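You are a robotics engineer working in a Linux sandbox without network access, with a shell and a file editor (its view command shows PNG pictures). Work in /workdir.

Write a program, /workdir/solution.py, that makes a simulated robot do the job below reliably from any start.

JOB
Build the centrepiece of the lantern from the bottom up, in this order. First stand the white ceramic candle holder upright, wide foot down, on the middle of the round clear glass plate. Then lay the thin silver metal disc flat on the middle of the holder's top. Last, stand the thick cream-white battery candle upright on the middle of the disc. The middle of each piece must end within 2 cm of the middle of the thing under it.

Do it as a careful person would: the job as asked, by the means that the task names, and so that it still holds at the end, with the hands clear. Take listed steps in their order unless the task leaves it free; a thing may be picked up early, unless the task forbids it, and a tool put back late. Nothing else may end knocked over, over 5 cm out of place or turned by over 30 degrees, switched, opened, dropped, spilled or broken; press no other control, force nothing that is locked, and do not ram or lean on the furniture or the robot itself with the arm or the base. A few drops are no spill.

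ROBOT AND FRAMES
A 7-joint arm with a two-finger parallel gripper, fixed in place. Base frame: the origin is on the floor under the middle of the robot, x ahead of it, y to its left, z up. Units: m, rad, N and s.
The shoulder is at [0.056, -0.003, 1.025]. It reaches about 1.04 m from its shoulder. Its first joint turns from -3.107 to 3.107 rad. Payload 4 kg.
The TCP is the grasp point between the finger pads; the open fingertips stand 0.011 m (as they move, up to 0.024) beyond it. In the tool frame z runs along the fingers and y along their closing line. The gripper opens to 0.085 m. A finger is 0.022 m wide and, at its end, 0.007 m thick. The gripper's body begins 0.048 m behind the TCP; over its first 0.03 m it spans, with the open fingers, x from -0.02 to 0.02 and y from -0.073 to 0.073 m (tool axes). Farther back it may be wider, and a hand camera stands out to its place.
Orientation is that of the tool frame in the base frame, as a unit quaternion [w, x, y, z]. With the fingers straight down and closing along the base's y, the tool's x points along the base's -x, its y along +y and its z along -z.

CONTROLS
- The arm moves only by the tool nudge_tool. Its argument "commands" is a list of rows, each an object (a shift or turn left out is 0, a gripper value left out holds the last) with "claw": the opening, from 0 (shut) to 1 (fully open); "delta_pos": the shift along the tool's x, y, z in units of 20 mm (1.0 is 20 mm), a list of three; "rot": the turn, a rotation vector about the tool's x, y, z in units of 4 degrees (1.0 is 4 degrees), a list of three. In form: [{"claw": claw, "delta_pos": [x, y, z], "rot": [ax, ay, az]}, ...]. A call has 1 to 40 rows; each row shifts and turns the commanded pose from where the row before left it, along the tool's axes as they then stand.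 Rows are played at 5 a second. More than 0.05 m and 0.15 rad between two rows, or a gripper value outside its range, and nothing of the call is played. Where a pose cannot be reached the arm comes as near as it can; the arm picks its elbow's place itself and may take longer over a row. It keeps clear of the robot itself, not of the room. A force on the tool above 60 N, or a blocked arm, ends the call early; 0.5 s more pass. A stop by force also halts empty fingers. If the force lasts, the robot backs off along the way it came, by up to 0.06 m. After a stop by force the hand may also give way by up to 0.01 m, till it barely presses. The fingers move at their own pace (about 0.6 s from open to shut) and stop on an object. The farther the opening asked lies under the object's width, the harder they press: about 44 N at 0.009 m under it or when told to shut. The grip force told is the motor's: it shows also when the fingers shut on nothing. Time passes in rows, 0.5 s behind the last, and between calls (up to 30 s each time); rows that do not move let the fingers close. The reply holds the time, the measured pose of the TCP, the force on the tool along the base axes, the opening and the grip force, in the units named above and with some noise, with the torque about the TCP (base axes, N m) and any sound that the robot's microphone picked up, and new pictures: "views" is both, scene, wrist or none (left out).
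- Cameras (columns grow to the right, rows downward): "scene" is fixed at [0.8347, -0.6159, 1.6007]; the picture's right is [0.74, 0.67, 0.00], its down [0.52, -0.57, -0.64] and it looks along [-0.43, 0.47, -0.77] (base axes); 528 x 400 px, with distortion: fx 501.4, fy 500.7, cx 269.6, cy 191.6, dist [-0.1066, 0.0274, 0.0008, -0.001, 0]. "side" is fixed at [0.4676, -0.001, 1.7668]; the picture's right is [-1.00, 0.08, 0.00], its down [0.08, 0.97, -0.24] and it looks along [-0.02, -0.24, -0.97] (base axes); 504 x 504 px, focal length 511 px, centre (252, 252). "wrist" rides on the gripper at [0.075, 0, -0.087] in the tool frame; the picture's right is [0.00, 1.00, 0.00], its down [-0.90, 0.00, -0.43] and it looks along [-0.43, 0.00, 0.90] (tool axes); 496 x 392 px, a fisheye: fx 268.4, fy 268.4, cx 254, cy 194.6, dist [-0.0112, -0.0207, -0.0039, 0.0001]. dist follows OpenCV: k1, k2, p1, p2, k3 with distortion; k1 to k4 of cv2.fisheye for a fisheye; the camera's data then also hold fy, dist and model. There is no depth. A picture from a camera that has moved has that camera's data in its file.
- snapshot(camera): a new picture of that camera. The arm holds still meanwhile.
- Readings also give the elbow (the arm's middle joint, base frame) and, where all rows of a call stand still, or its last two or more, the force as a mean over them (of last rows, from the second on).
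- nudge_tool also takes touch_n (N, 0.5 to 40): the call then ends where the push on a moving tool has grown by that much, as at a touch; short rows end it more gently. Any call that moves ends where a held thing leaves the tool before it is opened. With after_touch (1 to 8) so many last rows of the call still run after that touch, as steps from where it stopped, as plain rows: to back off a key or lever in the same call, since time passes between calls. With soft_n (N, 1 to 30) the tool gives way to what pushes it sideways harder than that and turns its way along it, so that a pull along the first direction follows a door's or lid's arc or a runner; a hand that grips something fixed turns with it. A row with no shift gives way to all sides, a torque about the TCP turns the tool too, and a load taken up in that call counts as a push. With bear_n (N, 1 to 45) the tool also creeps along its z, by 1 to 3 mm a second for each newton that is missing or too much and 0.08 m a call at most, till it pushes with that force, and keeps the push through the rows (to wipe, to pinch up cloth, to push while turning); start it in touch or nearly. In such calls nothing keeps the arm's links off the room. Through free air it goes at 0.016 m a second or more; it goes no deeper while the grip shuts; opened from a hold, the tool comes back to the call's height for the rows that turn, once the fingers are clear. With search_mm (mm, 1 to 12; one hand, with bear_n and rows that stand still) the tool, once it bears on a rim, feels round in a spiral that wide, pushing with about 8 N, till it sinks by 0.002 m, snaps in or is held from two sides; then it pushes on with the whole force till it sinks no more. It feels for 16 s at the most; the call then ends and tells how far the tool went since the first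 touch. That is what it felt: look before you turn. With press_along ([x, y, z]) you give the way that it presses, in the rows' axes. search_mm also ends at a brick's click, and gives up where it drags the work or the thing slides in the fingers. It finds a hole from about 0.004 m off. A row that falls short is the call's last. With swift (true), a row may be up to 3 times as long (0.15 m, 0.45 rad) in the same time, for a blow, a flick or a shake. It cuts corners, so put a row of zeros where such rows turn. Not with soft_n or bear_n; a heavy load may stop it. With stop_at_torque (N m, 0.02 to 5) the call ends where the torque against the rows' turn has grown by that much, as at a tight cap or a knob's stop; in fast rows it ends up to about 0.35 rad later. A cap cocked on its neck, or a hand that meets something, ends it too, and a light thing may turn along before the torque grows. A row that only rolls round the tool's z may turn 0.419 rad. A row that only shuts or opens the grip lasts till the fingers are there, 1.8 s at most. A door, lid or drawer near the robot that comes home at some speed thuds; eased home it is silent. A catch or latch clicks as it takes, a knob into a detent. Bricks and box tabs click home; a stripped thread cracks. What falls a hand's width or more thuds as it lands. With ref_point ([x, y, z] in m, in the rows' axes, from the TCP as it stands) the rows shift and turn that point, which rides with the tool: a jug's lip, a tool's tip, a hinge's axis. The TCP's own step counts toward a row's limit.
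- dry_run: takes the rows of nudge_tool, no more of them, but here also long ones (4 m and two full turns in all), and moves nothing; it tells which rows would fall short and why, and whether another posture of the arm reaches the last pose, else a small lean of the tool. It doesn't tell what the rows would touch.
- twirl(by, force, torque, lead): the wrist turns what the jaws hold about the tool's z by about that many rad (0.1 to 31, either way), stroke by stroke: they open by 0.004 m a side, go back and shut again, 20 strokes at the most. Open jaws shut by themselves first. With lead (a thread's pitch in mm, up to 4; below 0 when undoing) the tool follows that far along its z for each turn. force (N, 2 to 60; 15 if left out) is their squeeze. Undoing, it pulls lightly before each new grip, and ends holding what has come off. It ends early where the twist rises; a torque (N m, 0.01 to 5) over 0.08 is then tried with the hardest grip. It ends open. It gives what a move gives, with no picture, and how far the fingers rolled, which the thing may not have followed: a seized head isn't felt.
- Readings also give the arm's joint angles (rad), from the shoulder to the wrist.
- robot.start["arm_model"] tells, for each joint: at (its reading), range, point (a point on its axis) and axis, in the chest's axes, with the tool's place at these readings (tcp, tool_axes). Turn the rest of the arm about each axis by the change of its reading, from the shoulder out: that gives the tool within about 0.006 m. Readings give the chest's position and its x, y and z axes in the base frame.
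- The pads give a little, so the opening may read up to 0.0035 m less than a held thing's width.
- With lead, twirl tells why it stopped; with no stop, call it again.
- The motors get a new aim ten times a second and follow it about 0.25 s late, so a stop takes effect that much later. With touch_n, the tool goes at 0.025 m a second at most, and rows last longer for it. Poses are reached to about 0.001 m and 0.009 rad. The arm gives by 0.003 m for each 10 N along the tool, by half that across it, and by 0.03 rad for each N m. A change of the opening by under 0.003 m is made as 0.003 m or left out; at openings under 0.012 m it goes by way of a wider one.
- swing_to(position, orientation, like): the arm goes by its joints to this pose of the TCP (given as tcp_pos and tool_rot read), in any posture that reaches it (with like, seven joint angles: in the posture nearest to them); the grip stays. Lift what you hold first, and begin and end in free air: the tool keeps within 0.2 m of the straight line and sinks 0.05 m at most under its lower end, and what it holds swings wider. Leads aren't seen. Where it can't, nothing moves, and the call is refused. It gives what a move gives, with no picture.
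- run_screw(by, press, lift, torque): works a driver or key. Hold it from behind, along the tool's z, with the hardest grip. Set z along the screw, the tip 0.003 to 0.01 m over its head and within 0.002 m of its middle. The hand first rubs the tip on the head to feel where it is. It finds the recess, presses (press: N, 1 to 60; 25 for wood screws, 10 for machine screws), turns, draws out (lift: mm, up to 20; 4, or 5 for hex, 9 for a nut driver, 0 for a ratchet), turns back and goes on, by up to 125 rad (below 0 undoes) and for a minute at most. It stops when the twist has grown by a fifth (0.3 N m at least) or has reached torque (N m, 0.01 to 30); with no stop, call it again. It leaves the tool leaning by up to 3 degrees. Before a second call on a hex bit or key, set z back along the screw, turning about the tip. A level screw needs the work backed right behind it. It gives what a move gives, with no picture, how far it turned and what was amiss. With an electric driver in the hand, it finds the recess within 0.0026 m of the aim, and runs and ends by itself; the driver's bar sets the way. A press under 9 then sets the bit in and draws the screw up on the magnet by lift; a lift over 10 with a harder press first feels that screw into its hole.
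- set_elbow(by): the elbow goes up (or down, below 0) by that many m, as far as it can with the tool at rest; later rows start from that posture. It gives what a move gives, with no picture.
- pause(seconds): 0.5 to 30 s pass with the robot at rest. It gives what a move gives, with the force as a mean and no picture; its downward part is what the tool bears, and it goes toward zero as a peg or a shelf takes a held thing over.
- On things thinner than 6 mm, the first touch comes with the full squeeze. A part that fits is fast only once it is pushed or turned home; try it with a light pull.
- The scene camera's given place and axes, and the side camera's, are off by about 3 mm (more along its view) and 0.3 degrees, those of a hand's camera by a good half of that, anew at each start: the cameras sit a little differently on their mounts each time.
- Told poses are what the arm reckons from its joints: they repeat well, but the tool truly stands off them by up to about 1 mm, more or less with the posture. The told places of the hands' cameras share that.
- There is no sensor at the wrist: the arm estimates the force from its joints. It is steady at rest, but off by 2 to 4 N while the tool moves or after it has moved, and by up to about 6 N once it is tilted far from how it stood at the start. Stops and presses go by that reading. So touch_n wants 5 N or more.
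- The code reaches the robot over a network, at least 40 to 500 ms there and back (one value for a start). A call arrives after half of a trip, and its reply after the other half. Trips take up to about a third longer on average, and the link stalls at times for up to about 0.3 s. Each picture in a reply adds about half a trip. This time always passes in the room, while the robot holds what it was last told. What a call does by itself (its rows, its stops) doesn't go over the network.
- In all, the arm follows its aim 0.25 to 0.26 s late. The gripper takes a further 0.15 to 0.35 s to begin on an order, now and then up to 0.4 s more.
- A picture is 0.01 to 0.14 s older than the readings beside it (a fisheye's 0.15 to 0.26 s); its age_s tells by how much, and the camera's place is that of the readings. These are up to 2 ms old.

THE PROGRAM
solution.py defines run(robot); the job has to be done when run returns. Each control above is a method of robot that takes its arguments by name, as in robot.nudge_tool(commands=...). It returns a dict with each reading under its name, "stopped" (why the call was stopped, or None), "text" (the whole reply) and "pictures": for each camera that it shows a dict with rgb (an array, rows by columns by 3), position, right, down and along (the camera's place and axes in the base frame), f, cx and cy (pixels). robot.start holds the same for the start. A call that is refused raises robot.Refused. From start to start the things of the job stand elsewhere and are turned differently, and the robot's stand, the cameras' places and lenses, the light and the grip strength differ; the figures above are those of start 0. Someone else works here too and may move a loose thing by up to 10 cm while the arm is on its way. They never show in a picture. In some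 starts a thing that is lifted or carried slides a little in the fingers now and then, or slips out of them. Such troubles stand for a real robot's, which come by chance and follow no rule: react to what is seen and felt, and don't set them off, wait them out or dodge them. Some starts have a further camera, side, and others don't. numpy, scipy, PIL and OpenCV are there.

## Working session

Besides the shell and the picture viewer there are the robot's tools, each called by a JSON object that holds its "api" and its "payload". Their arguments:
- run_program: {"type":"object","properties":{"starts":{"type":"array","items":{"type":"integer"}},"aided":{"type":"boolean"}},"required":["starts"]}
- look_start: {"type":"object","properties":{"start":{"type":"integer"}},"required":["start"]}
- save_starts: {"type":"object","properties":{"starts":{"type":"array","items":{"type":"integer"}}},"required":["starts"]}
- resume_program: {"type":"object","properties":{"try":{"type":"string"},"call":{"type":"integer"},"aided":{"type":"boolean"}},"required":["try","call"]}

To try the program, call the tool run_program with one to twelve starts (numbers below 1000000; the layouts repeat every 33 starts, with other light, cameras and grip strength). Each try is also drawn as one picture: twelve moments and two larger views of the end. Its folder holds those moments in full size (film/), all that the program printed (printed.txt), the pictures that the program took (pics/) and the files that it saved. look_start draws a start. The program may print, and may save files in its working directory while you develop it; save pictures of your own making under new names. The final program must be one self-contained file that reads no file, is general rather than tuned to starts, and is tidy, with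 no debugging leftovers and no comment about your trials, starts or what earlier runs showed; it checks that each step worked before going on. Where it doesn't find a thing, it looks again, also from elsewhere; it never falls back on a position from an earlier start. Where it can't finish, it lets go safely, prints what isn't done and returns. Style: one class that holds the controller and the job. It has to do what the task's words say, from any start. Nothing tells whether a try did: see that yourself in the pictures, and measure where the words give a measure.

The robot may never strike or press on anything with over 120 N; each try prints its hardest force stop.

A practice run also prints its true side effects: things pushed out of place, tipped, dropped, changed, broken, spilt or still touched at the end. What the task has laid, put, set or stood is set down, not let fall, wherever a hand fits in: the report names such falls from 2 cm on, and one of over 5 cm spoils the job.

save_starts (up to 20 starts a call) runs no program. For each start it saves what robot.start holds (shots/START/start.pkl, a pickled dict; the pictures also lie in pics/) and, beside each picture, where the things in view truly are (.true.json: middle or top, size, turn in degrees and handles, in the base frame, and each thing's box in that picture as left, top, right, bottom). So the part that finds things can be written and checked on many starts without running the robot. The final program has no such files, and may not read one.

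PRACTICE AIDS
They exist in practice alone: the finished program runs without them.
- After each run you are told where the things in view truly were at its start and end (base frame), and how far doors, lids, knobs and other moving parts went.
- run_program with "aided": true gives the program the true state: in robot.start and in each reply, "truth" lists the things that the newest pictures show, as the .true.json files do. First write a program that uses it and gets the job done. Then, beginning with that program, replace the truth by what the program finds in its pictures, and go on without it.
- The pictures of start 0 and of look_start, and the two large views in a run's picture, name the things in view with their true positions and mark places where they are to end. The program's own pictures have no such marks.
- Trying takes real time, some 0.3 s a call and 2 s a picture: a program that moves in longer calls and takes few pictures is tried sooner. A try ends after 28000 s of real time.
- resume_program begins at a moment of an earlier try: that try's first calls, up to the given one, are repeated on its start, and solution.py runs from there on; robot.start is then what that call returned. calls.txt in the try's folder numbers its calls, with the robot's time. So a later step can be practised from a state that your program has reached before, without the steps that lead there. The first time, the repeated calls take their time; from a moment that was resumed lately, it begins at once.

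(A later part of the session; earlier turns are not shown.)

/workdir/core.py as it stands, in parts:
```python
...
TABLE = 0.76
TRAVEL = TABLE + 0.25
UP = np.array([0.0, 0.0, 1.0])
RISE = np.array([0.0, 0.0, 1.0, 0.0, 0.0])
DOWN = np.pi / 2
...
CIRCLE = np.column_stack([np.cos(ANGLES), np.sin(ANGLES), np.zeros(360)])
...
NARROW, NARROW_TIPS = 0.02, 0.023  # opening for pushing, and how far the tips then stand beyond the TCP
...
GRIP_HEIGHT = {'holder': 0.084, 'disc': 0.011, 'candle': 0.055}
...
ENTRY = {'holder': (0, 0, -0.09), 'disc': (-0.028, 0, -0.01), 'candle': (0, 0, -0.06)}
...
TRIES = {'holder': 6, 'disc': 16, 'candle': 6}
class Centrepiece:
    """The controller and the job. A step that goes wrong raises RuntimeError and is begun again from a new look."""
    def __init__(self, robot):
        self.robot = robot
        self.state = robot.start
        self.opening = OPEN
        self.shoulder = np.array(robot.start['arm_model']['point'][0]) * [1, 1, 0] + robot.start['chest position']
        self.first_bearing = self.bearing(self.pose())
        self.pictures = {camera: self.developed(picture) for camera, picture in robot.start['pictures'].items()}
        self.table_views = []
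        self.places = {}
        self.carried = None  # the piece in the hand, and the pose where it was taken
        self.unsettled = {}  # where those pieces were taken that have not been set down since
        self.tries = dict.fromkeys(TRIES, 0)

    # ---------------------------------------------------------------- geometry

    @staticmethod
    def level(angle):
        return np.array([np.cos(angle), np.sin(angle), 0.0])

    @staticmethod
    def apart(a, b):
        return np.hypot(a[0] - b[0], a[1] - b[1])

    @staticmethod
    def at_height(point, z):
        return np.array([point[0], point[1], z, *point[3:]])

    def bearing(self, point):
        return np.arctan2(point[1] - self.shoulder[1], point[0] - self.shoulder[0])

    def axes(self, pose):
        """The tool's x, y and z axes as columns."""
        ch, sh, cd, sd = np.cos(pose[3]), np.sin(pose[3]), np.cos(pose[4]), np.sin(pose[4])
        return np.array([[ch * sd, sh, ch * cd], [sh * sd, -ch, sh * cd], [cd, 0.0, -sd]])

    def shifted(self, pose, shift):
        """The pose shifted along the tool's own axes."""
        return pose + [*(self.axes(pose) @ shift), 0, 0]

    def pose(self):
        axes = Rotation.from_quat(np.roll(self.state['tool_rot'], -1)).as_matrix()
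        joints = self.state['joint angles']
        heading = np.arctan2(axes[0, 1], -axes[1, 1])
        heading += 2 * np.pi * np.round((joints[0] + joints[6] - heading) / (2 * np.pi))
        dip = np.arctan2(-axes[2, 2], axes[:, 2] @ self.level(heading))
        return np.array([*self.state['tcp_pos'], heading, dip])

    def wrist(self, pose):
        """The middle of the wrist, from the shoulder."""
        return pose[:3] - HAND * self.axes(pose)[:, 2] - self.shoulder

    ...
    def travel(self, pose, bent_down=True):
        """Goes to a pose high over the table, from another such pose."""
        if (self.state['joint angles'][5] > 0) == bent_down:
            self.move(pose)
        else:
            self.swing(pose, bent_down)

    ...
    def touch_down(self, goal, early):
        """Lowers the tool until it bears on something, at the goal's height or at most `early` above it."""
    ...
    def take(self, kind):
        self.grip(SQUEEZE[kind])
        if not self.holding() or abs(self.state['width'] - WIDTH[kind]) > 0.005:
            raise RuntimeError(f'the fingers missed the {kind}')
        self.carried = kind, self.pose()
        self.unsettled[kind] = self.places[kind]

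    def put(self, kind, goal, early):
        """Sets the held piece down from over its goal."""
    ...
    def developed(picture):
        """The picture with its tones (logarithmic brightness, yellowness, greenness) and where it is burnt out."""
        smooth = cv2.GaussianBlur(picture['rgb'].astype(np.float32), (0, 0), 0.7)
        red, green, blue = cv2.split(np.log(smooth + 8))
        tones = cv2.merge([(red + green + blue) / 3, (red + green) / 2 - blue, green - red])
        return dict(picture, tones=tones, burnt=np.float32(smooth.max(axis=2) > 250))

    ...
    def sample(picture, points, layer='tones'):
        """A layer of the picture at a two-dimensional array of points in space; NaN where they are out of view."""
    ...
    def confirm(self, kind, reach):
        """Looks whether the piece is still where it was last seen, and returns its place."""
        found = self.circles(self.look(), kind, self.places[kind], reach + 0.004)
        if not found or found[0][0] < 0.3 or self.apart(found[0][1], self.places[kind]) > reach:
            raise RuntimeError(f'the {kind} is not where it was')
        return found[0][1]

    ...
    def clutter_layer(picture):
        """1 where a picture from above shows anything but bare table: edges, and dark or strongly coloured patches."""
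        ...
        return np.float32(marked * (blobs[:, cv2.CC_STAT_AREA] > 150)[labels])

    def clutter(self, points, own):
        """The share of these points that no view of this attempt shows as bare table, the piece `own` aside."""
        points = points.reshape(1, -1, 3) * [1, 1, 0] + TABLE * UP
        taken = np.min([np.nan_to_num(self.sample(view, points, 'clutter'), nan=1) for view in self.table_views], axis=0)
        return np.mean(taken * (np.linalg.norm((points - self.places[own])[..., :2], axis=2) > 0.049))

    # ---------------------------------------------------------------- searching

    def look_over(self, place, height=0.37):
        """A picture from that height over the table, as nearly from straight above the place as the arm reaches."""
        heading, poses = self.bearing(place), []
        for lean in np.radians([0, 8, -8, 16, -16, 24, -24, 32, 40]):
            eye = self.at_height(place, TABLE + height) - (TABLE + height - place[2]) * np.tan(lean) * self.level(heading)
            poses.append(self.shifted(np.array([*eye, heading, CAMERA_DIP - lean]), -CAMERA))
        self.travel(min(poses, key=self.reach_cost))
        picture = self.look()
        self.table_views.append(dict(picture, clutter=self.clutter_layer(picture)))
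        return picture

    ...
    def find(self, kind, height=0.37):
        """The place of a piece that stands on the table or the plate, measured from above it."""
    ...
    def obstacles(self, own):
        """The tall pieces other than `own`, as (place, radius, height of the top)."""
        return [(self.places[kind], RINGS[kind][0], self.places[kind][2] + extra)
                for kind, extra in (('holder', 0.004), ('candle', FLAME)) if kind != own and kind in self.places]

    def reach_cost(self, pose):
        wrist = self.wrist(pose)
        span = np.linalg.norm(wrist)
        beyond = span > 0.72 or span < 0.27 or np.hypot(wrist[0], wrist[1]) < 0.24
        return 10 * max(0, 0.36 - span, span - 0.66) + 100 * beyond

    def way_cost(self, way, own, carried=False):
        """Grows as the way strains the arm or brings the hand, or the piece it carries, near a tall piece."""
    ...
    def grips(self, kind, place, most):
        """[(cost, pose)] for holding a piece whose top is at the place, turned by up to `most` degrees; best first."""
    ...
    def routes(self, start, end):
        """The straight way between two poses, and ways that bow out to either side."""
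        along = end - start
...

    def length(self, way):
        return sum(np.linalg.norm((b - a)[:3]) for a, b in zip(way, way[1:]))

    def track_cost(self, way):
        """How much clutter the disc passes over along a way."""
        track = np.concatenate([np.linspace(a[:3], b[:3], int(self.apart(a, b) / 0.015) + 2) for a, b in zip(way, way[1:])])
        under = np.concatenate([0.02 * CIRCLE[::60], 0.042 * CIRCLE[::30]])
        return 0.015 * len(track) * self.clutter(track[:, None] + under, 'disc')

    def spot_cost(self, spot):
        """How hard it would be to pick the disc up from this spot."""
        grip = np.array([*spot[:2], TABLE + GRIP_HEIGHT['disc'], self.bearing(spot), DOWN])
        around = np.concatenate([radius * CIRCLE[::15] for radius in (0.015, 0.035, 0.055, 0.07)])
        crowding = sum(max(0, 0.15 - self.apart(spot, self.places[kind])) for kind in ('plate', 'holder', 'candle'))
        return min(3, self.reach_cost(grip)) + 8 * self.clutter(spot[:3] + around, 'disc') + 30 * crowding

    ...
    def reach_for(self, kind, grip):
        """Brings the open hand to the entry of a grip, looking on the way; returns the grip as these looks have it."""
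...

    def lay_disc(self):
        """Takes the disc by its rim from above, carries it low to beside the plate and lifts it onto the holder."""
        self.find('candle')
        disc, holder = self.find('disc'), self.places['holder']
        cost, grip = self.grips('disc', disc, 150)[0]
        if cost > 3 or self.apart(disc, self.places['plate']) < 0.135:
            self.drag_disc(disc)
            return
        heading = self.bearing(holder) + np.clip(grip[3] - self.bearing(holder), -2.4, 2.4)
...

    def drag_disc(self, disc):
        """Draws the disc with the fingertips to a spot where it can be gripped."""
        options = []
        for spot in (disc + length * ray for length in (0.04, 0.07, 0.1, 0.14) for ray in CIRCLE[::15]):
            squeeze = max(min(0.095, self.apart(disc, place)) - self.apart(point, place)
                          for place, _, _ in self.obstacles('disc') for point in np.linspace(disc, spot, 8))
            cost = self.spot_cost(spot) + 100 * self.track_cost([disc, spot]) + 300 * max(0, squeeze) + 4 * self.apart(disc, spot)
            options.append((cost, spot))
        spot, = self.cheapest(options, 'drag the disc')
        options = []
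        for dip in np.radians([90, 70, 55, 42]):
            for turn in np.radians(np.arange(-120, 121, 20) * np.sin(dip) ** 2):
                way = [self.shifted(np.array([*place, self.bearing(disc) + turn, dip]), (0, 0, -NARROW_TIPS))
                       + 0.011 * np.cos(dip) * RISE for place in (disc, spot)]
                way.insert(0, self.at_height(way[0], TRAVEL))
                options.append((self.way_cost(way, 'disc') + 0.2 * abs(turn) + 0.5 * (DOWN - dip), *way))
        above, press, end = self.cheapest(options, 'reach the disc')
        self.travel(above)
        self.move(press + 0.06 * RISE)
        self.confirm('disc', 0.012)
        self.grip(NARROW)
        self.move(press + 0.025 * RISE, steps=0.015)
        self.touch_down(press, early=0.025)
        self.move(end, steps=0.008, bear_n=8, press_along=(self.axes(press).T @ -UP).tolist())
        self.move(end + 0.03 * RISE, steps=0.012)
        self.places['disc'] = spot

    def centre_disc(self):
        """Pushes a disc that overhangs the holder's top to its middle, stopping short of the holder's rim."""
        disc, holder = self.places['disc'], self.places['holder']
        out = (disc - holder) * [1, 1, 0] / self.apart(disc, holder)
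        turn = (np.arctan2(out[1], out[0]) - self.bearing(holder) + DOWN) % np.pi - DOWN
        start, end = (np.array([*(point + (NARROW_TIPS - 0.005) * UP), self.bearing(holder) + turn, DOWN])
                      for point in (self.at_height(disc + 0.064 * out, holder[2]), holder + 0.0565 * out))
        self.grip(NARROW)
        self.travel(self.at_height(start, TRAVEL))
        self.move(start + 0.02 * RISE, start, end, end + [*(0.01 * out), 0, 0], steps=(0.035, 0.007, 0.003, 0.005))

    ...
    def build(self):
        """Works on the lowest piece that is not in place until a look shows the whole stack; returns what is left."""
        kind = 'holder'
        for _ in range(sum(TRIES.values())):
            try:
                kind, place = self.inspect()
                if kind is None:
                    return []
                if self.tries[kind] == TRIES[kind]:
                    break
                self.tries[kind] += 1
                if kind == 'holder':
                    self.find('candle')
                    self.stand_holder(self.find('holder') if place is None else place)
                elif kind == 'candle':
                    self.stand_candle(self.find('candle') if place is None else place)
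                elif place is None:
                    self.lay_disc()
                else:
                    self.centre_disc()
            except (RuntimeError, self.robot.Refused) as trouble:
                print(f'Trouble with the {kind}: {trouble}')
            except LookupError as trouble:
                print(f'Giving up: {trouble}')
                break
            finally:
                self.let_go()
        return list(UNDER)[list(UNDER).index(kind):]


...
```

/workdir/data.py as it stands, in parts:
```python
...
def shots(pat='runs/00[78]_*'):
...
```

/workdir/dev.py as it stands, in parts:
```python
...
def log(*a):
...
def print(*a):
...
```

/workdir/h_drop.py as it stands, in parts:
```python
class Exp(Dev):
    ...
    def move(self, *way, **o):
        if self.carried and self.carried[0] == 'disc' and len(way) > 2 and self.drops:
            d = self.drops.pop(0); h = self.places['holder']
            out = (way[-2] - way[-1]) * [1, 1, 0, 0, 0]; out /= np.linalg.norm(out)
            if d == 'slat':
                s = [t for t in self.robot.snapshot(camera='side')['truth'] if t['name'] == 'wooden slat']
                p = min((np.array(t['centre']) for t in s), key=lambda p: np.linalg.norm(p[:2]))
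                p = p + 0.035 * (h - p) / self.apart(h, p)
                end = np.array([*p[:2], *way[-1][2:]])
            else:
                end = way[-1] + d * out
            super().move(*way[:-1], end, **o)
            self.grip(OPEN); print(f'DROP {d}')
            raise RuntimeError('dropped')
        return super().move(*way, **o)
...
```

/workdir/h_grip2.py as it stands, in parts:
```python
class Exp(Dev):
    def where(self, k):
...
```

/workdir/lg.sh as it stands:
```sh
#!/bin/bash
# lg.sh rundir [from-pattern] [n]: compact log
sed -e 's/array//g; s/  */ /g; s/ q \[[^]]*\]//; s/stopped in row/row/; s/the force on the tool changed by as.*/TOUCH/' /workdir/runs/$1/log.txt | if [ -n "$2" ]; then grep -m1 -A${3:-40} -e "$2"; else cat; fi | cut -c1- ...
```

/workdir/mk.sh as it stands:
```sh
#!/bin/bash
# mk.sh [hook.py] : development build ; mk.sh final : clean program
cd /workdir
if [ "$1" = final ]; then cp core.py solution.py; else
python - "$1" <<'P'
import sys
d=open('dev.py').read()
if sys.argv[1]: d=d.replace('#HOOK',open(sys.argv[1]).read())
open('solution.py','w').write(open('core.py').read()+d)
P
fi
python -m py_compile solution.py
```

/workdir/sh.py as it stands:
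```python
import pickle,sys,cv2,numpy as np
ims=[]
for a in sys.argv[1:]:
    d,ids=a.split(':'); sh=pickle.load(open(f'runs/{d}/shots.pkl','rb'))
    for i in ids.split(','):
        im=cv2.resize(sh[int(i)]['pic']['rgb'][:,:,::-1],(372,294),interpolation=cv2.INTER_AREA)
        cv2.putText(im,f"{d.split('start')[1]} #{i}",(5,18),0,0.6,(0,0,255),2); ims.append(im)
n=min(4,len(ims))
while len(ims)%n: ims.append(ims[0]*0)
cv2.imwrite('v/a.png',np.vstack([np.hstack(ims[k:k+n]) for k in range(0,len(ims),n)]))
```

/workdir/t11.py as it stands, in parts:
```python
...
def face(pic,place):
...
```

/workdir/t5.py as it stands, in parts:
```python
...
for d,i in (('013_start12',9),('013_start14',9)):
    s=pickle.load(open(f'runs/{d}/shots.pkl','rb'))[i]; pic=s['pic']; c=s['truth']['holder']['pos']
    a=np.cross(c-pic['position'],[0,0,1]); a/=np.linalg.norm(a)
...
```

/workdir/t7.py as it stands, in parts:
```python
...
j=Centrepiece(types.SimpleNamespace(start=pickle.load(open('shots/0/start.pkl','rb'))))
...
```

```bash
cd /workdir; python - <<'P'
s=open('core.py').read()
def rep(a,b):
    global s
    assert s.count(a)==1,(s.count(a),a)
    s=s.replace(a,b)
a=s.index('    def clutter(self'); b=s.index('    # ---------------------------------------------------------------- searching')
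s=s[:a]+'''    def clutter(self, points, own, plate_counts=True):
        """The share of these points that no view of this attempt shows as bare table, the piece `own` aside."""
        points = points.reshape(1, -1, 3) * [1, 1, 0] + TABLE * UP
        taken = np.min([np.nan_to_num(self.sample(view, points, 'clutter'), nan=1) for view in self.table_views], axis=0)
        from_own, from_plate = (np.linalg.norm((points - self.places[kind])[..., :2], axis=2) for kind in (own, 'plate'))
        return np.mean(np.where(from_plate < 0.108, plate_counts, taken * (from_own > 0.049)))

    def upside_down(self, picture, disc):
        """Whether the disc shows its plain underside instead of the step around its dished middle."""
        brightness = self.sample(picture, disc + np.linspace(0.018, 0.034, 17)[:, None, None] * CIRCLE[::3])[..., 0]
        slopes = np.nanmedian(np.abs(np.diff(brightness, axis=0)), axis=1)
        return slopes[9:].max() < 2 * (np.median(slopes[:8]) + 0.001)

'''+s[b:]
rep('''    def track_cost(self, way):
''','''    def track_cost(self, way, plate_counts=True):
''')
rep("self.clutter(track[:, None] + under, 'disc')","self.clutter(track[:, None] + under, 'disc', plate_counts)")
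rep('''    @staticmethod
    def cheapest(''','''    def low_hand(self, kind, pose, height, dip):
        """A way from a pose over a free spot to one with the hand laid low there; it points aside to spare the wrist."""
        options = []
        for turn in np.radians([-110, -90, -70, -50, 50, 70, 90, 110]):
            upright = np.array([*pose[:3], self.bearing(pose) + turn, DOWN])
            low = np.array([*pose[:2], TABLE + height, upright[3], dip])
            ahead, left = self.level(low[3]), self.level(low[3] + DOWN)
            under = np.array([low[:3] + x * ahead + y * left for x in np.linspace(-0.12, 0, 9) for y in np.linspace(-0.06, 0.06, 9)])
            way = [upright, self.at_height(low, pose[2]), low]
            cost = self.way_cost([pose] + way + [self.shifted(low, (0, 0, -0.09))], kind) + 8 * self.clutter(under, kind)
            options.append((cost + 0.1 * abs(upright[3] - pose[3]), way))
        return self.cheapest(options, f'turn the {kind} over')[0]

    @staticmethod
    def cheapest(''')
a=s.index('    def lay_disc('); b=s.index('    def centre_disc(')
s=s[:a]+'''    def lay_disc(self, disc):
        """Takes the disc by its rim from above, carries it low to beside the plate and lifts it onto the holder."""
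        holder = self.places['holder']
        cost, grip = self.grips('disc', disc, 150)[0]
        self.misses += 1
        if cost > 3 or self.misses > 3 or self.apart(disc, self.places['plate']) < 0.135:
            self.drag_disc(disc)
            return
        heading = self.bearing(holder) + np.clip(grip[3] - self.bearing(holder), -2.4, 2.4)
        goal = np.array([*(holder + GRIP_HEIGHT['disc'] * UP), heading, DOWN])
        lifted, over = grip + 0.038 * RISE, goal + 0.014 * RISE
        spots = [np.array([*(holder + radius * ray)[:2], lifted[2], heading, DOWN])
                 for radius in (0.16, 0.2) for ray in CIRCLE[::10]]
        spots = [(self.spot_cost(spot) + 100 * self.track_cost([spot, over], plate_counts=False), spot) for spot in spots]
        options = []
        for spot_cost, spot in sorted(spots, key=lambda entry: entry[0] + 2 * self.apart(entry[1], disc))[:6]:
            onward = [self.at_height(spot, over[2]), over]
            for way in self.routes(lifted, spot):
                cost = self.way_cost(way + onward[:1], 'disc', carried=True) + spot_cost
                options.append((cost + 3 * self.length(way + onward) + 15 * self.track_cost(way), way + onward))
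        way, = self.cheapest(options, 'carry the disc')

        # The rim is barely narrower than the open hand: land beside it and slide on, so that the fingers centre it.
        grip = self.reach_for('disc', grip)
        fell_over = 'disc' in self.unsettled and self.upside_down(self.pictures['wrist'], self.places['disc'])
        self.touch_down(self.at_height(self.shifted(grip, ENTRY['disc']), grip[2]), early=0.0028)
        grip[2] = self.pose()[2]
        self.move(grip + 0.0007 * RISE, grip - 0.002 * RISE, steps=0.005)
        ahead = (self.confirm('disc', 0.009) - self.pose()[:3]) @ self.level(grip[3])
        self.take('disc')
        self.misses = 0
        if fell_over:
            self.turn_disc_over()
            return
        aside = [*(-ahead * self.level(heading)), 0, 0]
        self.move(*way[:-1], over + aside, steps=[0.013] + [0.048] * (len(way) - 1))
        self.put('disc', goal + aside, early=0.006)
        del self.places['disc']

    def turn_disc_over(self):
        """Stands the held disc on its edge and draws it past the upright, so that it lies down on its other face."""
        lifted = self.at_height(self.pose(), TABLE + 0.06)
        *way, low = self.low_hand('disc', lifted, 0.042, np.radians(18))
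        self.move(lifted, *way, steps=0.013)
        self.touch_down(low, early=0.012)
        self.carried = None
        self.move(self.pose() - [*(0.034 * self.level(low[3])), 0, 0] - 0.004 * RISE, steps=0.004)
        self.places['disc'] = self.places['disc'] - 0.055 * self.level(low[3])

    def drag_disc(self, disc):
        """Draws the disc with the fingertips to a spot where it can be gripped."""
        keep_off = [(self.places['plate'], 0.145)] + [(place, 0.095) for place, _, _ in self.obstacles('disc')]
        spots = []
        for spot in (disc + length * ray for length in (0.04, 0.07, 0.1, 0.14) for ray in CIRCLE[::15]):
            squeeze = max(min(least, self.apart(disc, place)) - self.apart(point, place)
                          for place, least in keep_off for point in np.linspace(disc, spot, 8))
            cost = self.spot_cost(spot) + 200 * self.track_cost([disc, spot], plate_counts=False) + 300 * max(0, squeeze)
            spots.append((cost + 4 * self.apart(disc, spot), spot))
        options = []
        for cost, spot in sorted(spots, key=lambda entry: entry[0])[:4]:
            lead = 0.016 * (spot - disc) / self.apart(spot, disc)
            for dip in np.radians([100, 90, 70, 55, 42]):
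                for turn in np.radians(np.arange(-150, 151, 25) * np.sin(dip) ** 2):
                    way = [self.shifted(np.array([*(place + lead), self.bearing(disc) + turn, dip]), (0, 0, -NARROW_TIPS))
                           + 0.011 * abs(np.cos(dip)) * RISE for place in (disc, spot)]
                    way.insert(0, self.at_height(way[0], TRAVEL))
                    options.append((cost + self.way_cost(way, 'disc') + 0.2 * abs(turn) + 0.5 * abs(DOWN - dip), spot, *way))
        spot, above, press, end = self.cheapest(options, 'drag the disc')
        self.travel(above)
        self.move(press + 0.06 * RISE)
        self.confirm('disc', 0.015)
        self.grip(NARROW)
        self.move(press + 0.03 * RISE, steps=0.015)
        self.touch_down(press, early=0.03)
        self.move(end, steps=0.008, bear_n=8, press_along=(self.axes(press).T @ -UP).tolist())
        self.move(end + 0.03 * RISE, steps=0.012)
        self.places['disc'], self.misses = spot, 0

'''+s[b:]
rep('''                elif place is None:
                    self.lay_disc()
''','''                elif place is None:
                    self.find('candle')
                    self.lay_disc(self.find('disc'))
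''')
rep("        self.tries = dict.fromkeys(TRIES, 0)\n","        self.tries = dict.fromkeys(TRIES, 0)\n        self.misses = 0  # vain attempts at the disc where it lies now\n")
open('core.py','w').write(s)
d=open('dev.py').read()
d=d.replace("    def drag_disc(self","""    def turn_disc_over(self):
        print('turn over'); super().turn_disc_over()

    def drag_disc(self""")
open('dev.py','w').write(d)
P
sed -i "s/drops = .*/drops = [0.06, 0.088, 0.11, 0.027]/" h_drop.py; ./mk.sh h_drop.py
cat > ins.py <<'P'
import sys,re
for d in sys.argv[1:]:
    print('==',d); last=''
    for l in open(f'runs/{d}/log.txt'):
        if ' look #' in l: last=l.split()[1]
        if l.startswith('INSPECT'):
            nums=re.findall(r'\(array\(\[([^\]]*)\]\), (\d+)\)',l)
            if len(nums)==4:
                P=[[float(x) for x in a.split(',')] for a,t in nums]
                print('\n'+last,' | '.join('%s %+.0f %+.0f z%.0f t%s'%(k,(p[0]-P[3][0])*1e3,(p[1]-P[3][1])*1e3,(p[2]-.76)*1e3,t) for k,p,(a,t) in zip('HDC',P,nums)),end=' ')
        elif l.startswith('##'): print('>',l[3:].replace('Trouble with the ','').replace('stopped in row','row').strip()[:48],end=' ')
    print()
P
```

```text
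(no output)
```

{"api": "run_program", "payload": {"starts": [17,20], "aided": true}}

```text
start 17: the program crashed; ended at 286 s after 145 calls; force stops 0; side effects: metal disc tipped; picture: runs/020_start17/film.png
truly, at the start (base frame, m): candle holder middle [0.169, -0.663, 0.818], turned -171.0 degrees; round glass plate top [0.475, -0.517, 0.764], turned -45.0 degrees; metal disc middle [0.141, -0.504, 0.762], turned -68.0 degrees; battery candle middle [0.327, -0.689, 0.811], turned -156.0 degrees; metal disc top [0.141, -0.504, 0.763], turned -68.0 degrees
truly, at the end (base frame, m): candle holder middle [0.478, -0.516, 0.822], turned -141.0 degrees; round glass plate top [0.475, -0.517, 0.764], turned -45.0 degrees; metal disc middle [0.272, -0.55, 0.762], turned -124.0 degrees; battery candle middle [0.327, -0.689, 0.811], turned -156.0 degrees; metal disc top [0.272, -0.55, 0.76], turned -124.0 degrees; small wooden block middle [0.248, -0.749, 0.765], turned 35.0 degrees; round glass plate middle [0.475, -0.517, 0.762], turned -45.0 degrees; wooden slat middle [0.398, -0.37, 0.773], turned 49.0 degrees; wooden finial middle [0.304, -0.813, 0.785], turned -45.0 degrees; wooden slat middle [0.521, -0.669, 0.773], turned 51.0 degrees; adhesive tube cap middle [0.342, -0.275, 0.779], turned -54.0 degrees; small wooden block middle [0.222, -0.822, 0.765], turned -37.0 degrees; small wooden block middle [0.17, -0.82, 0.765], turned -57.0 degrees; craft adhesive tube middle [0.393, -0.238, 0.771], turned -54.0 degrees; small wooden block middle [0.234, -0.891, 0.765], turned -15.0 degrees; wooden slat middle [0.601, -0.438, 0.773], turned -50.0 degrees
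truly, parts that move: loaded glue stick slides from 0 (shut) to 134 (open) mm: 0 at the start, 0 to 0 on the way, 0 at the end; glue gun trigger turns from 0 (shut) to 20 (open) degrees: -0 at the start, -0 to -0 on the way, -0 at the end; battery candle button slides from 0 (shut) to 3 (open) mm: -0 at the start, -0 to -0 on the way, -0 at the end
Trouble with the holder: the holder is not where it was
DROP 0.06
Trouble with the disc: dropped
drag
Trouble with the disc: the arm fell short
Trouble with the disc: the fingers missed the disc
Trouble with the disc: the fingers missed the disc
drag
turn over
solution.py:834: RuntimeWarning: invalid value encountered in divide
  out = (way[-2] - way[-1]) * [1, 1, 0, 0, 0]; out /= np.linalg.norm(out)
Traceback (most recent call last):
  File "solution.py", line 855, in run
    left = job.build()
  File "solution.py", line 716, in build
    self.lay_disc(self.find('disc'))
    ~~~~~~~~~~~~~^^^^^^^^^^^^^^^^^^^
  File "solution.py", line 594, in lay_disc
    self.turn_disc_over()
    ~~~~~~~~~~~~~~~~~~~^^
  File "solution.py", line 819, in turn_disc_over
    print('turn over'); super().turn_disc_over()
                        ~~~~~~~~~~~~~~~~~~~~~~^^
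  File "solution.py", line 605, in turn_disc_over
    self.move(lifted, *way, steps=0.013)
    ~~~~~~~~~^^^^^^^^^^^^^^^^^^^^^^^^^^^
  File "solution.py", line 842, in move
    super().move(*way[:-1], end, **o)
    ~~~~~~~~~~~~^^^^^^^^^^^^^^^^^^^^^
  File "solution.py", line 146, in move
    stopped = self.play(self.rows(way, steps), **options)
                        ~~~~~~~~~^^^^^^^^^^^^
  File "solution.py", line 129, in rows
    count = int(max(np.linalg.norm((goal - here)[:3]) / step, np.linalg.norm((goal - here)[3:]) / 0.11)) + 1
            ~~~^^^^^^^^^^^^^^^^^^^^^^^^^^^^^^^^^^^^^^^^^^^^^^^^^^^^^^^^^^^^^^^^^^^^^^^^^^^^^^^^^^^^^^^^^
ValueError: cannot convert float NaN to integer

start 20: the program crashed; ended at 150 s after 78 calls; force stops 0; side effects: metal disc tipped; metal disc was dropped, not set down; picture: runs/020_start20/film.png
truly, at the start (base frame, m): candle holder middle [0.454, -0.322, 0.818], turned 16.0 degrees; round glass plate top [0.601, -0.08, 0.764], turned 0.0 degrees; metal disc middle [0.47, -0.502, 0.762], turned -153.0 degrees; battery candle middle [0.7, -0.31, 0.811], turned 0.0 degrees; metal disc top [0.47, -0.502, 0.763], turned -153.0 degrees; wooden slat middle [0.45, -0.031, 0.773], turned 101.0 degrees; adhesive tube cap middle [0.337, -0.003, 0.779], turned -9.0 degrees; round glass plate middle [0.601, -0.08, 0.762], turned 0.0 degrees; craft adhesive tube middle [0.346, 0.059, 0.771], turned -9.0 degrees; wooden slat middle [0.635, 0.065, 0.773], turned -5.0 degrees; wooden slat middle [0.621, 0.087, 0.773], turned -5.0 degrees; wooden slat middle [0.741, -0.155, 0.773], turned 96.0 degrees
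truly, at the end (base frame, m): candle holder middle [0.603, -0.08, 0.822], turned 50.0 degrees; round glass plate top [0.601, -0.08, 0.764], turned 0.0 degrees; metal disc middle [0.535, -0.219, 0.762], turned 97.0 degrees; battery candle middle [0.7, -0.31, 0.811], turned 0.0 degrees; metal disc top [0.535, -0.219, 0.76], turned 97.0 degrees; round glass plate middle [0.601, -0.08, 0.762], turned 0.0 degrees; wooden slat middle [0.45, -0.031, 0.773], turned 101.0 degrees; small wooden block middle [0.605, -0.405, 0.765], turned 80.0 degrees; wooden slat middle [0.741, -0.155, 0.773], turned 96.0 degrees; wooden finial middle [0.69, -0.41, 0.785], turned 0.0 degrees; adhesive tube cap middle [0.337, -0.003, 0.779], turned -9.0 degrees; small wooden block middle [0.638, -0.475, 0.765], turned 8.0 degrees; wooden slat middle [0.635, 0.065, 0.773], turned -5.0 degrees; small wooden block middle [0.6, -0.51, 0.765], turned -12.0 degrees; wooden slat middle [0.621, 0.087, 0.773], turned -5.0 degrees; craft adhesive tube middle [0.346, 0.059, 0.771], turned -9.0 degrees
truly, parts that move: loaded glue stick slides from 0 (shut) to 134 (open) mm: 0 at the start, 0 to 0 on the way, 0 at the end; battery candle button slides from 0 (shut) to 3 (open) mm: -0 at the start, -0 to -0 on the way, -0 at the end; glue gun trigger turns from 0 (shut) to 20 (open) degrees: -0 at the start, -0 to -0 on the way, -0 at the end
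Trouble with the holder: the holder is not where it was
DROP 0.06
Trouble with the disc: dropped
turn over
solution.py:834: RuntimeWarning: invalid value encountered in divide
  out = (way[-2] - way[-1]) * [1, 1, 0, 0, 0]; out /= np.linalg.norm(out)
Traceback (most recent call last):
  File "solution.py", line 855, in run
    left = job.build()
  File "solution.py", line 716, in build
    self.lay_disc(self.find('disc'))
    ~~~~~~~~~~~~~^^^^^^^^^^^^^^^^^^^
  File "solution.py", line 594, in lay_disc
    self.turn_disc_over()
    ~~~~~~~~~~~~~~~~~~~^^
  File "solution.py", line 819, in turn_disc_over
    print('turn over'); super().turn_disc_over()
                        ~~~~~~~~~~~~~~~~~~~~~~^^
  File "solution.py", line 605, in turn_disc_over
    self.move(lifted, *way, steps=0.013)
    ~~~~~~~~~^^^^^^^^^^^^^^^^^^^^^^^^^^^
  File "solution.py", line 842, in move
    super().move(*way[:-1], end, **o)
    ~~~~~~~~~~~~^^^^^^^^^^^^^^^^^^^^^
  File "solution.py", line 146, in move
    stopped = self.play(self.rows(way, steps), **options)
                        ~~~~~~~~~^^^^^^^^^^^^
  File "solution.py", line 129, in rows
    count = int(max(np.linalg.norm((goal - here)[:3]) / step, np.linalg.norm((goal - here)[3:]) / 0.11)) + 1
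            ~~~^^^^^^^^^^^^^^^^^^^^^^^^^^^^^^^^^^^^^^^^^^^^^^^^^^^^^^^^^^^^^^^^^^^^^^^^^^^^^^^^^^^^^^^^^
ValueError: cannot convert float NaN to integer
```

```bash
cd /workdir; sed -i "s/and len(way) > 2 and self.drops/and len(way) > 2 and way[-1][2] > .88 and self.drops/" h_drop.py; for d in 020_start17 020_start20; do ./lg.sh $d | grep "confirm holder"; done; python ins.py 020_start17; ./lg.sh 020_start17 "plan drag" 14 | grep -v "^ look"; ./lg.sh 020_start17 | grep "plan carry the disc" | head -1; python sh.py 020_start17:18,20,22,31
```

```text
 confirm holder (0.22, ([-12.6, 13.4]), ([42.9, -8.7])) (([ 0.112, -0.64 , 0.818]), 0)
 confirm holder (0.66, ([-4.2, 1.7]), ([-1.9, 3.6])) (([ 0.112, -0.64 , 0.818]), 0)
 confirm holder (0.49, ([-4.8, 2.4]), ([-2.5, 4.3])) (([ 0.112, -0.64 , 0.818]), 0)
 confirm holder (0.61, ([-4., 0.]), ([-1.7, 1.9])) (([ 0.112, -0.64 , 0.818]), 0)
 confirm holder (0.51, ([ 0.8, -0.8]), ([-23.4, 42.2])) (([ 0.479, -0.365, 0.818]), 0)
 confirm holder (0.12, ([-14.4, 0. ]), ([-63.7, 84. ])) (([ 0.504, -0.406, 0.818]), 0)
 confirm holder (0.52, ([-3.4, 0. ]), ([-1.4, 0.4])) (([ 0.504, -0.406, 0.818]), 0)
 confirm holder (0.45, ([-4.8, -0.8]), ([-2.9, -0.4])) (([ 0.504, -0.406, 0.818]), 0)
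 confirm holder (0.47, ([-2.4, -2.4]), ([-0.5, -2. ])) (([ 0.504, -0.406, 0.818]), 0)
== 020_start17

#0 H -306 -146 z58 t0 | D -334 +13 z2 t0 | C -148 -172 z51 t0 > holder: the holder is not where it was 
#4 H -363 -123 z58 t0 | D -334 +13 z2 t0 | C -148 -172 z51 t0 
#11 H +3 +1 z62 t0 | D -334 +13 z2 t0 | C -148 -172 z51 t0 > DROP 0.06 > disc: dropped 
#17 H +3 +1 z62 t0 | D -126 -14 z18 t163 | C -148 -172 z51 t0 > drag > disc: the arm fell short 
#25 H +3 +1 z62 t0 | D -165 -20 z16 t159 | C -148 -172 z51 t0 > disc: the fingers missed the disc 
#32 H +3 +1 z62 t0 | D -167 -20 z17 t158 | C -148 -172 z51 t0 > disc: the fingers missed the disc 
#38 H +3 +1 z62 t0 | D -170 -19 z17 t158 | C -148 -172 z51 t0 > drag 
#42 H +3 +1 z62 t0 | D -203 -34 z2 t180 | C -148 -172 z51 t0 > turn over 
 plan drag the disc 1.65 [([0.31,-0.541,0.763]),([0.33,-0.528,1.01,-1.072,1.222]),([0.33,-0.528,0.788,-1.072,1.222]),([0.291,-0.538,0.788,-1.072,1.222])]
 play 1 [] [ 0.3309 -0.5279 1.0112 -1.0699 1.2184] F [-0.3, 2.0, 0.8] w 0.0853 0.1 t 137.0 
 play 5 [] [ 0.3289 -0.5281 0.8475 -1.0702 1.2218] F [1.4, 0.7, 2.6] w 0.0853 0.0 t 139.0 
 confirm disc (0.58, ([-4. , 1.6]), ([-3.9, 1.9])) (([ 0.349, -0.531, 0.778]), 163)
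 play 1 [] [ 0.3291 -0.5279 0.8483 -1.0702 1.2218] F [1.4, 0.7, 2.7] w 0.0197 0.2 t 141.3 
 play 2 [] [ 0.3299 -0.5275 0.8176 -1.0675 1.222 ] F [-0.3, 0.1, 1.3] w 0.0197 0.0 t 142.5 
 play 18 ['touch_n'] [ 0.3303 -0.5289 0.8137 -1.0686 1.2146] F [0.4, 0.9, 3.3] w 0.0197 0.4 t 144.1 row 4: TOUCH
 play 17 ['touch_n'] [ 0.3304 -0.5286 0.8132 -1.0671 1.2257] F [0.7, 0.3, 1.1] w 0.0197 0.0 t 145.6 row 4: TOUCH
 touch above 24.8 [ 0.3299 -0.5279 0.7884 -1.0718 1.2217]
 play 6 ['bear_n', 'press_along'] [ 0.2977 -0.542 0.8098 -1.073 1.1998] F [7.3, -0.1, 15.7] w 0.0204 2.1 t 147.5 
## Trouble with the disc: the arm fell short
 play 12 [] [ 0.2782 -0.5121 0.9973 -1.076 1.2195] F [1.6, 0.5, 1.3] w 0.0197 0.0 t 151.5 
 play 1 [] [ 0.2782 -0.5121 0.9972 -1.076 1.2195] F [1.6, 0.5, 1.3] w 0.0853 0.0 t 153.1 
 play 6 [] [ 0.4553 -0.4909 1.0687 -0.8986 1.1399] F [0.6, 0.7, 1.1] w 0.0853 0.0 t 155.1 
 plan carry the disc 4.05 [([[0.141,-0.503,0.809,-3.33,1.571],[0.28,-0.548,0.809,-3.288,1.571],[0.28,-0.548,0.904,-3.288,1.571],[0.477,-0.513,0.904,-3.288,1.571]])]
```

View /workdir/v/a.png

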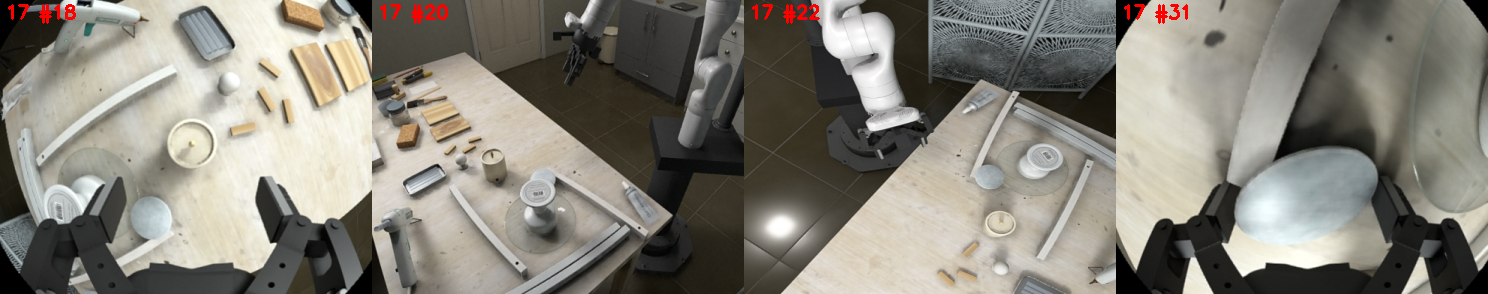

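```bash
cd /workdir; cat > t12.py <<'P'
import sys,types,pickle,glob
from t7 import *
ims=[]
for d in sys.argv[1:]:
    sh=pickle.load(open(f'runs/{d}/shots.pkl','rb'))
    n=next(i for i,s in enumerate(sh) if 'lay_disc' in s['tag'] and 'look_over' not in s['tag'])
    k=max(i for i in range(n) if sh[i]['tag'].startswith('inspect'))
    st=d.split('start')[1]; j.shoulder=Centrepiece(types.SimpleNamespace(start=pickle.load(open(f'shots/{int(st)%33}/start.pkl','rb')))).shoulder
    j.table_views=[]
    for s in sh[k:n]:
        if s['tag'].endswith('look_over'):
            p=j.developed(s['pic']); j.table_views.append(dict(p,clutter=j.clutter_layer(p)))
    j.places=dict(sh[n]['places']); h=j.places['holder']
    line=np.linspace(-.3,.3,360); g=np.dstack([*np.meshgrid(line,line),np.zeros((360,360))])+j.at_height(h,TABLE)
    im=np.nan_to_num(j.sample(dict(j.table_views[0],r=np.float32(sh[k]['pic']['rgb'][:,:,::-1])),g,'r')).astype(np.uint8)
    cl=np.min([np.nan_to_num(j.sample(v,g,'clutter'),nan=1) for v in j.table_views],axis=0); im[cl>.5,0]=0
    px=lambda p:tuple(int(x) for x in (p[:2]-h[:2]+.3)*600)
    c=sorted(j.crossings(),key=lambda e:e[0]+2*j.apart(e[1],j.places['disc']))
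    for i,(cost,spot) in enumerate(c[:3]):
        cv2.circle(im,px(spot),25,(0,0,255) if i==0 else (255,0,0),2 if i==0 else 1); cv2.line(im,px(spot),px(h),(0,0,255) if i==0 else (255,0,0))
    cv2.putText(im,st+' '+' '.join('%.1f'%e[0] for e in c[:3]),(5,18),0,.6,(0,0,255),2); ims.append(im)
cv2.imwrite('v/a.png',np.vstack([np.hstack(ims[:4]),np.hstack(ims[4:8])]))
P
python - <<'P'
s=open('core.py').read()
def rep(a,b):
    global s
    assert s.count(a)==1,(s.count(a),a)
    s=s.replace(a,b)
rep('''        spots = [np.array([*(holder + radius * ray)[:2], lifted[2], heading, DOWN])
                 for radius in (0.16, 0.2) for ray in CIRCLE[::10]]
        spots = [(self.spot_cost(spot) + 100 * self.track_cost([spot, over], plate_counts=False), spot) for spot in spots]
        options = []
        for spot_cost, spot in sorted(spots, key=lambda entry: entry[0] + 2 * self.apart(entry[1], disc))[:6]:
''','''        options = []
        for spot_cost, spot in sorted(self.crossings(), key=lambda entry: entry[0] + 2 * self.apart(entry[1], disc))[:6]:
            spot = np.array([*spot[:2], lifted[2], heading, DOWN])
''')
rep('''    def low_hand(''','''    def crossings(self):
        """[(cost, spot)] from which to lift the disc onto the holder; the table should be free under all of that way."""
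        options = []
        for ray in CIRCLE[::6]:
            under = self.places['holder'] + 0.13 * ray + np.concatenate([radius * CIRCLE[::10] for radius in (0.03, 0.045, 0.06, 0.075)])
            cost = 40 * self.clutter(under, 'disc', plate_counts=False)
            options += [(cost + self.spot_cost(spot), spot) for spot in self.places['holder'] + np.outer((0.15, 0.17, 0.2), ray)]
        return options

    def low_hand(''')
open('core.py','w').write(s)
P
python t12.py 016_start1 016_start10 016_start12 016_start17 016_start19 016_start20 013_start13 013_start14
```

```text
(no output)
```

View /workdir/v/a.png

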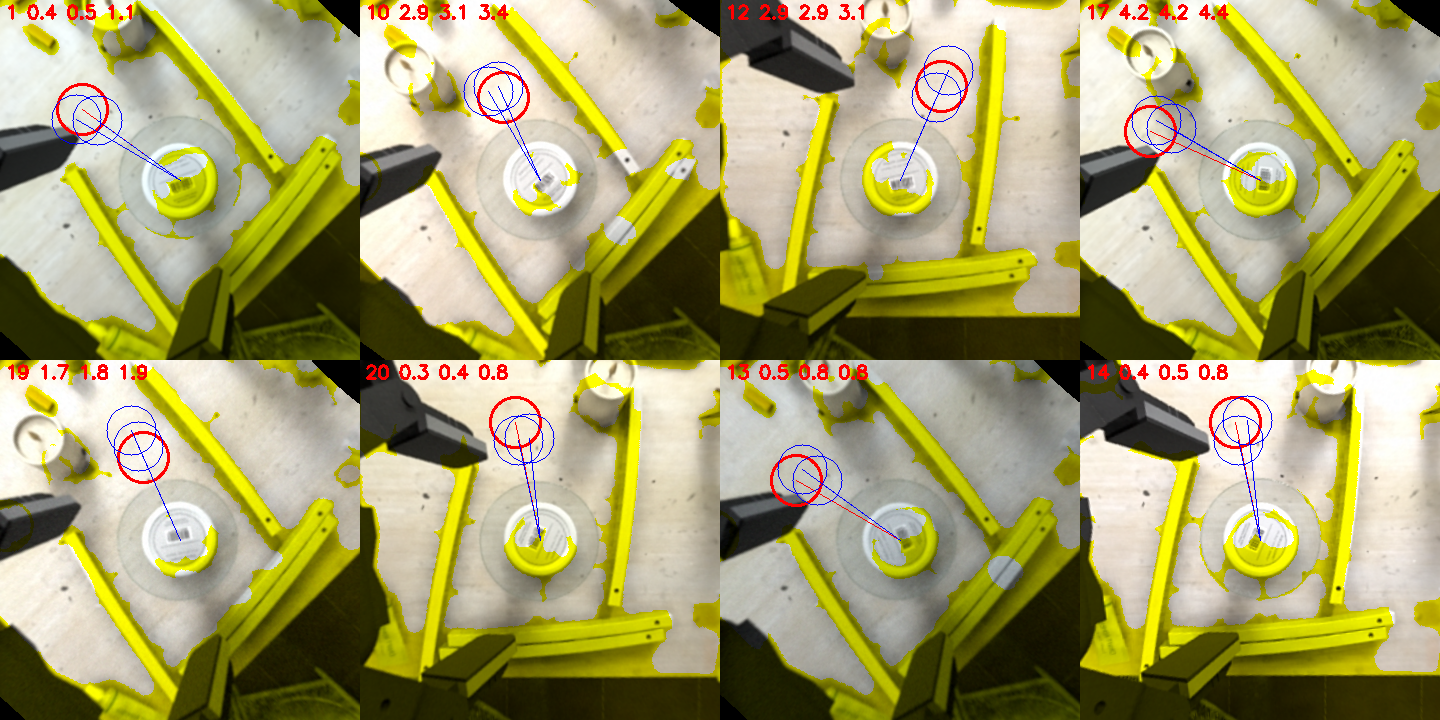

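```bash
cd /workdir; python - <<'P'
s=open('core.py').read()
def rep(a,b):
    global s
    assert s.count(a)==1,(s.count(a),a)
    s=s.replace(a,b)
rep('''    def spot_cost(self, spot):
''','''    def spot_cost(self, spot, most_for_reach=np.inf):
''')
rep("return min(3, self.reach_cost(grip))","return min(most_for_reach, self.reach_cost(grip))")
rep("cost = self.spot_cost(spot) + 200 *","cost = self.spot_cost(spot, 3) + 200 *")
open('core.py','w').write(s)
P
./mk.sh h_drop.py
```

```text
(no output)
```

{"api": "run_program", "payload": {"starts": [17,20], "aided": true}}

```text
start 17: the program ran to its end; ended at 659 s after 329 calls; force stops 0; side effects: metal disc tipped; picture: runs/021_start17/film.png
truly, at the start (base frame, m): candle holder middle [0.169, -0.663, 0.818], turned -171.0 degrees; round glass plate top [0.475, -0.517, 0.764], turned -45.0 degrees; metal disc middle [0.141, -0.504, 0.762], turned -68.0 degrees; battery candle middle [0.327, -0.689, 0.811], turned -156.0 degrees; metal disc top [0.141, -0.504, 0.763], turned -68.0 degrees
truly, at the end (base frame, m): candle holder middle [0.477, -0.517, 0.822], turned -162.0 degrees; round glass plate top [0.475, -0.517, 0.764], turned -45.0 degrees; metal disc middle [0.22, -0.564, 0.762], turned -83.0 degrees; battery candle middle [0.327, -0.689, 0.811], turned -156.0 degrees; metal disc top [0.22, -0.564, 0.76], turned -83.0 degrees; round glass plate middle [0.475, -0.517, 0.762], turned -45.0 degrees; wooden slat middle [0.403, -0.375, 0.773], turned 56.0 degrees; wooden slat middle [0.601, -0.438, 0.773], turned -50.0 degrees; wooden slat middle [0.607, -0.413, 0.773], turned -50.0 degrees; wooden slat middle [0.521, -0.669, 0.773], turned 51.0 degrees;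 adhesive tube cap middle [0.342, -0.275, 0.779], turned -54.0 degrees; craft adhesive tube middle [0.393, -0.238, 0.771], turned -54.0 degrees; loaded glue stick middle [0.638, -0.822, 0.918], slid to 0.0 (shut 0.0, open 0.134); hot glue gun middle [0.603, -0.842, 0.792], turned 29.0 degrees; small wooden block middle [0.248, -0.749, 0.765], turned 35.0 degrees
truly, parts that move: loaded glue stick slides from 0 (shut) to 134 (open) mm: 0 at the start, 0 to 0 on the way, 0 at the end; glue gun trigger turns from 0 (shut) to 20 (open) degrees: -0 at the start, -0 to -0 on the way, -0 at the end; battery candle button slides from 0 (shut) to 3 (open) mm: -0 at the start, -0 to -0 on the way, -0 at the end
Trouble with the holder: the holder is not where it was
DROP 0.06
Trouble with the disc: dropped
drag
turn over
turn over
turn over
turn over
turn over
turn over
turn over
turn over
turn over
Trouble with the disc: there is no clear way to carry the disc
Trouble with the disc: there is no clear way to carry the disc
Trouble with the disc: there is no clear way to carry the disc
drag
turn over
left ['disc', 'candle'] t 658

start 20: the program ran to its end; ended at 646 s after 352 calls; force stops 0; side effects: metal disc tipped; metal disc was dropped, not set down; metal disc doesn't lie flat; picture: runs/021_start20/film.png
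truly, at the start (base frame, m): candle holder middle [0.454, -0.322, 0.818], turned 16.0 degrees; round glass plate top [0.601, -0.08, 0.764], turned 0.0 degrees; metal disc middle [0.47, -0.502, 0.762], turned -153.0 degrees; battery candle middle [0.7, -0.31, 0.811], turned 0.0 degrees; metal disc top [0.47, -0.502, 0.763], turned -153.0 degrees; wooden slat middle [0.45, -0.031, 0.773], turned 101.0 degrees; adhesive tube cap middle [0.337, -0.003, 0.779], turned -9.0 degrees; round glass plate middle [0.601, -0.08, 0.762], turned 0.0 degrees; craft adhesive tube middle [0.346, 0.059, 0.771], turned -9.0 degrees; wooden slat middle [0.635, 0.065, 0.773], turned -5.0 degrees; wooden slat middle [0.621, 0.087, 0.773], turned -5.0 degrees; wooden slat middle [0.741, -0.155, 0.773], turned 96.0 degrees
truly, at the end (base frame, m): candle holder middle [0.602, -0.082, 0.822], turned 47.0 degrees; metal disc middle [0.584, -0.154, 0.779], turned -115.0 degrees; battery candle middle [0.7, -0.31, 0.811], turned 0.0 degrees; metal disc top [0.585, -0.154, 0.777], turned -115.0 degrees; round glass plate middle [0.601, -0.08, 0.762], turned 0.0 degrees; wooden slat middle [0.45, -0.031, 0.773], turned 101.0 degrees; wooden slat middle [0.635, 0.065, 0.773], turned -5.0 degrees; wooden slat middle [0.621, 0.087, 0.773], turned -5.0 degrees; wooden slat middle [0.741, -0.155, 0.773], turned 96.0 degrees; adhesive tube cap middle [0.337, -0.003, 0.779], turned -9.0 degrees; craft adhesive tube middle [0.346, 0.059, 0.771], turned -9.0 degrees; loaded glue stick middle [0.933, -0.18, 0.918], slid to 0.0 (shut 0.0, open 0.134); hot glue gun middle [0.921, -0.219, 0.792], turned 74.0 degrees; small wooden block middle [0.605, -0.405, 0.765], turned 80.0 degrees
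truly, parts that move: loaded glue stick slides from 0 (shut) to 134 (open) mm: 0 at the start, 0 to 0 on the way, 0 at the end; battery candle button slides from 0 (shut) to 3 (open) mm: -0 at the start, -0 to -0 on the way, -0 at the end; glue gun trigger turns from 0 (shut) to 20 (open) degrees: -0 at the start, -0 to -0 on the way, -0 at the end; glue gun stand turns from 0 (shut) to 120 (open) degrees: -0 at the start, -0 to -0 on the way, -0 at the end
Trouble with the disc: the disc is not where it was
drag
DROP 0.06
Trouble with the disc: dropped
turn over
turn over
turn over
turn over
turn over
turn over
turn over
turn over
turn over
turn over
Trouble with the disc: there is no clear way to turn the disc over
DROP 0.088
Trouble with the disc: dropped
drag
drag
left ['disc', 'candle'] t 646
```

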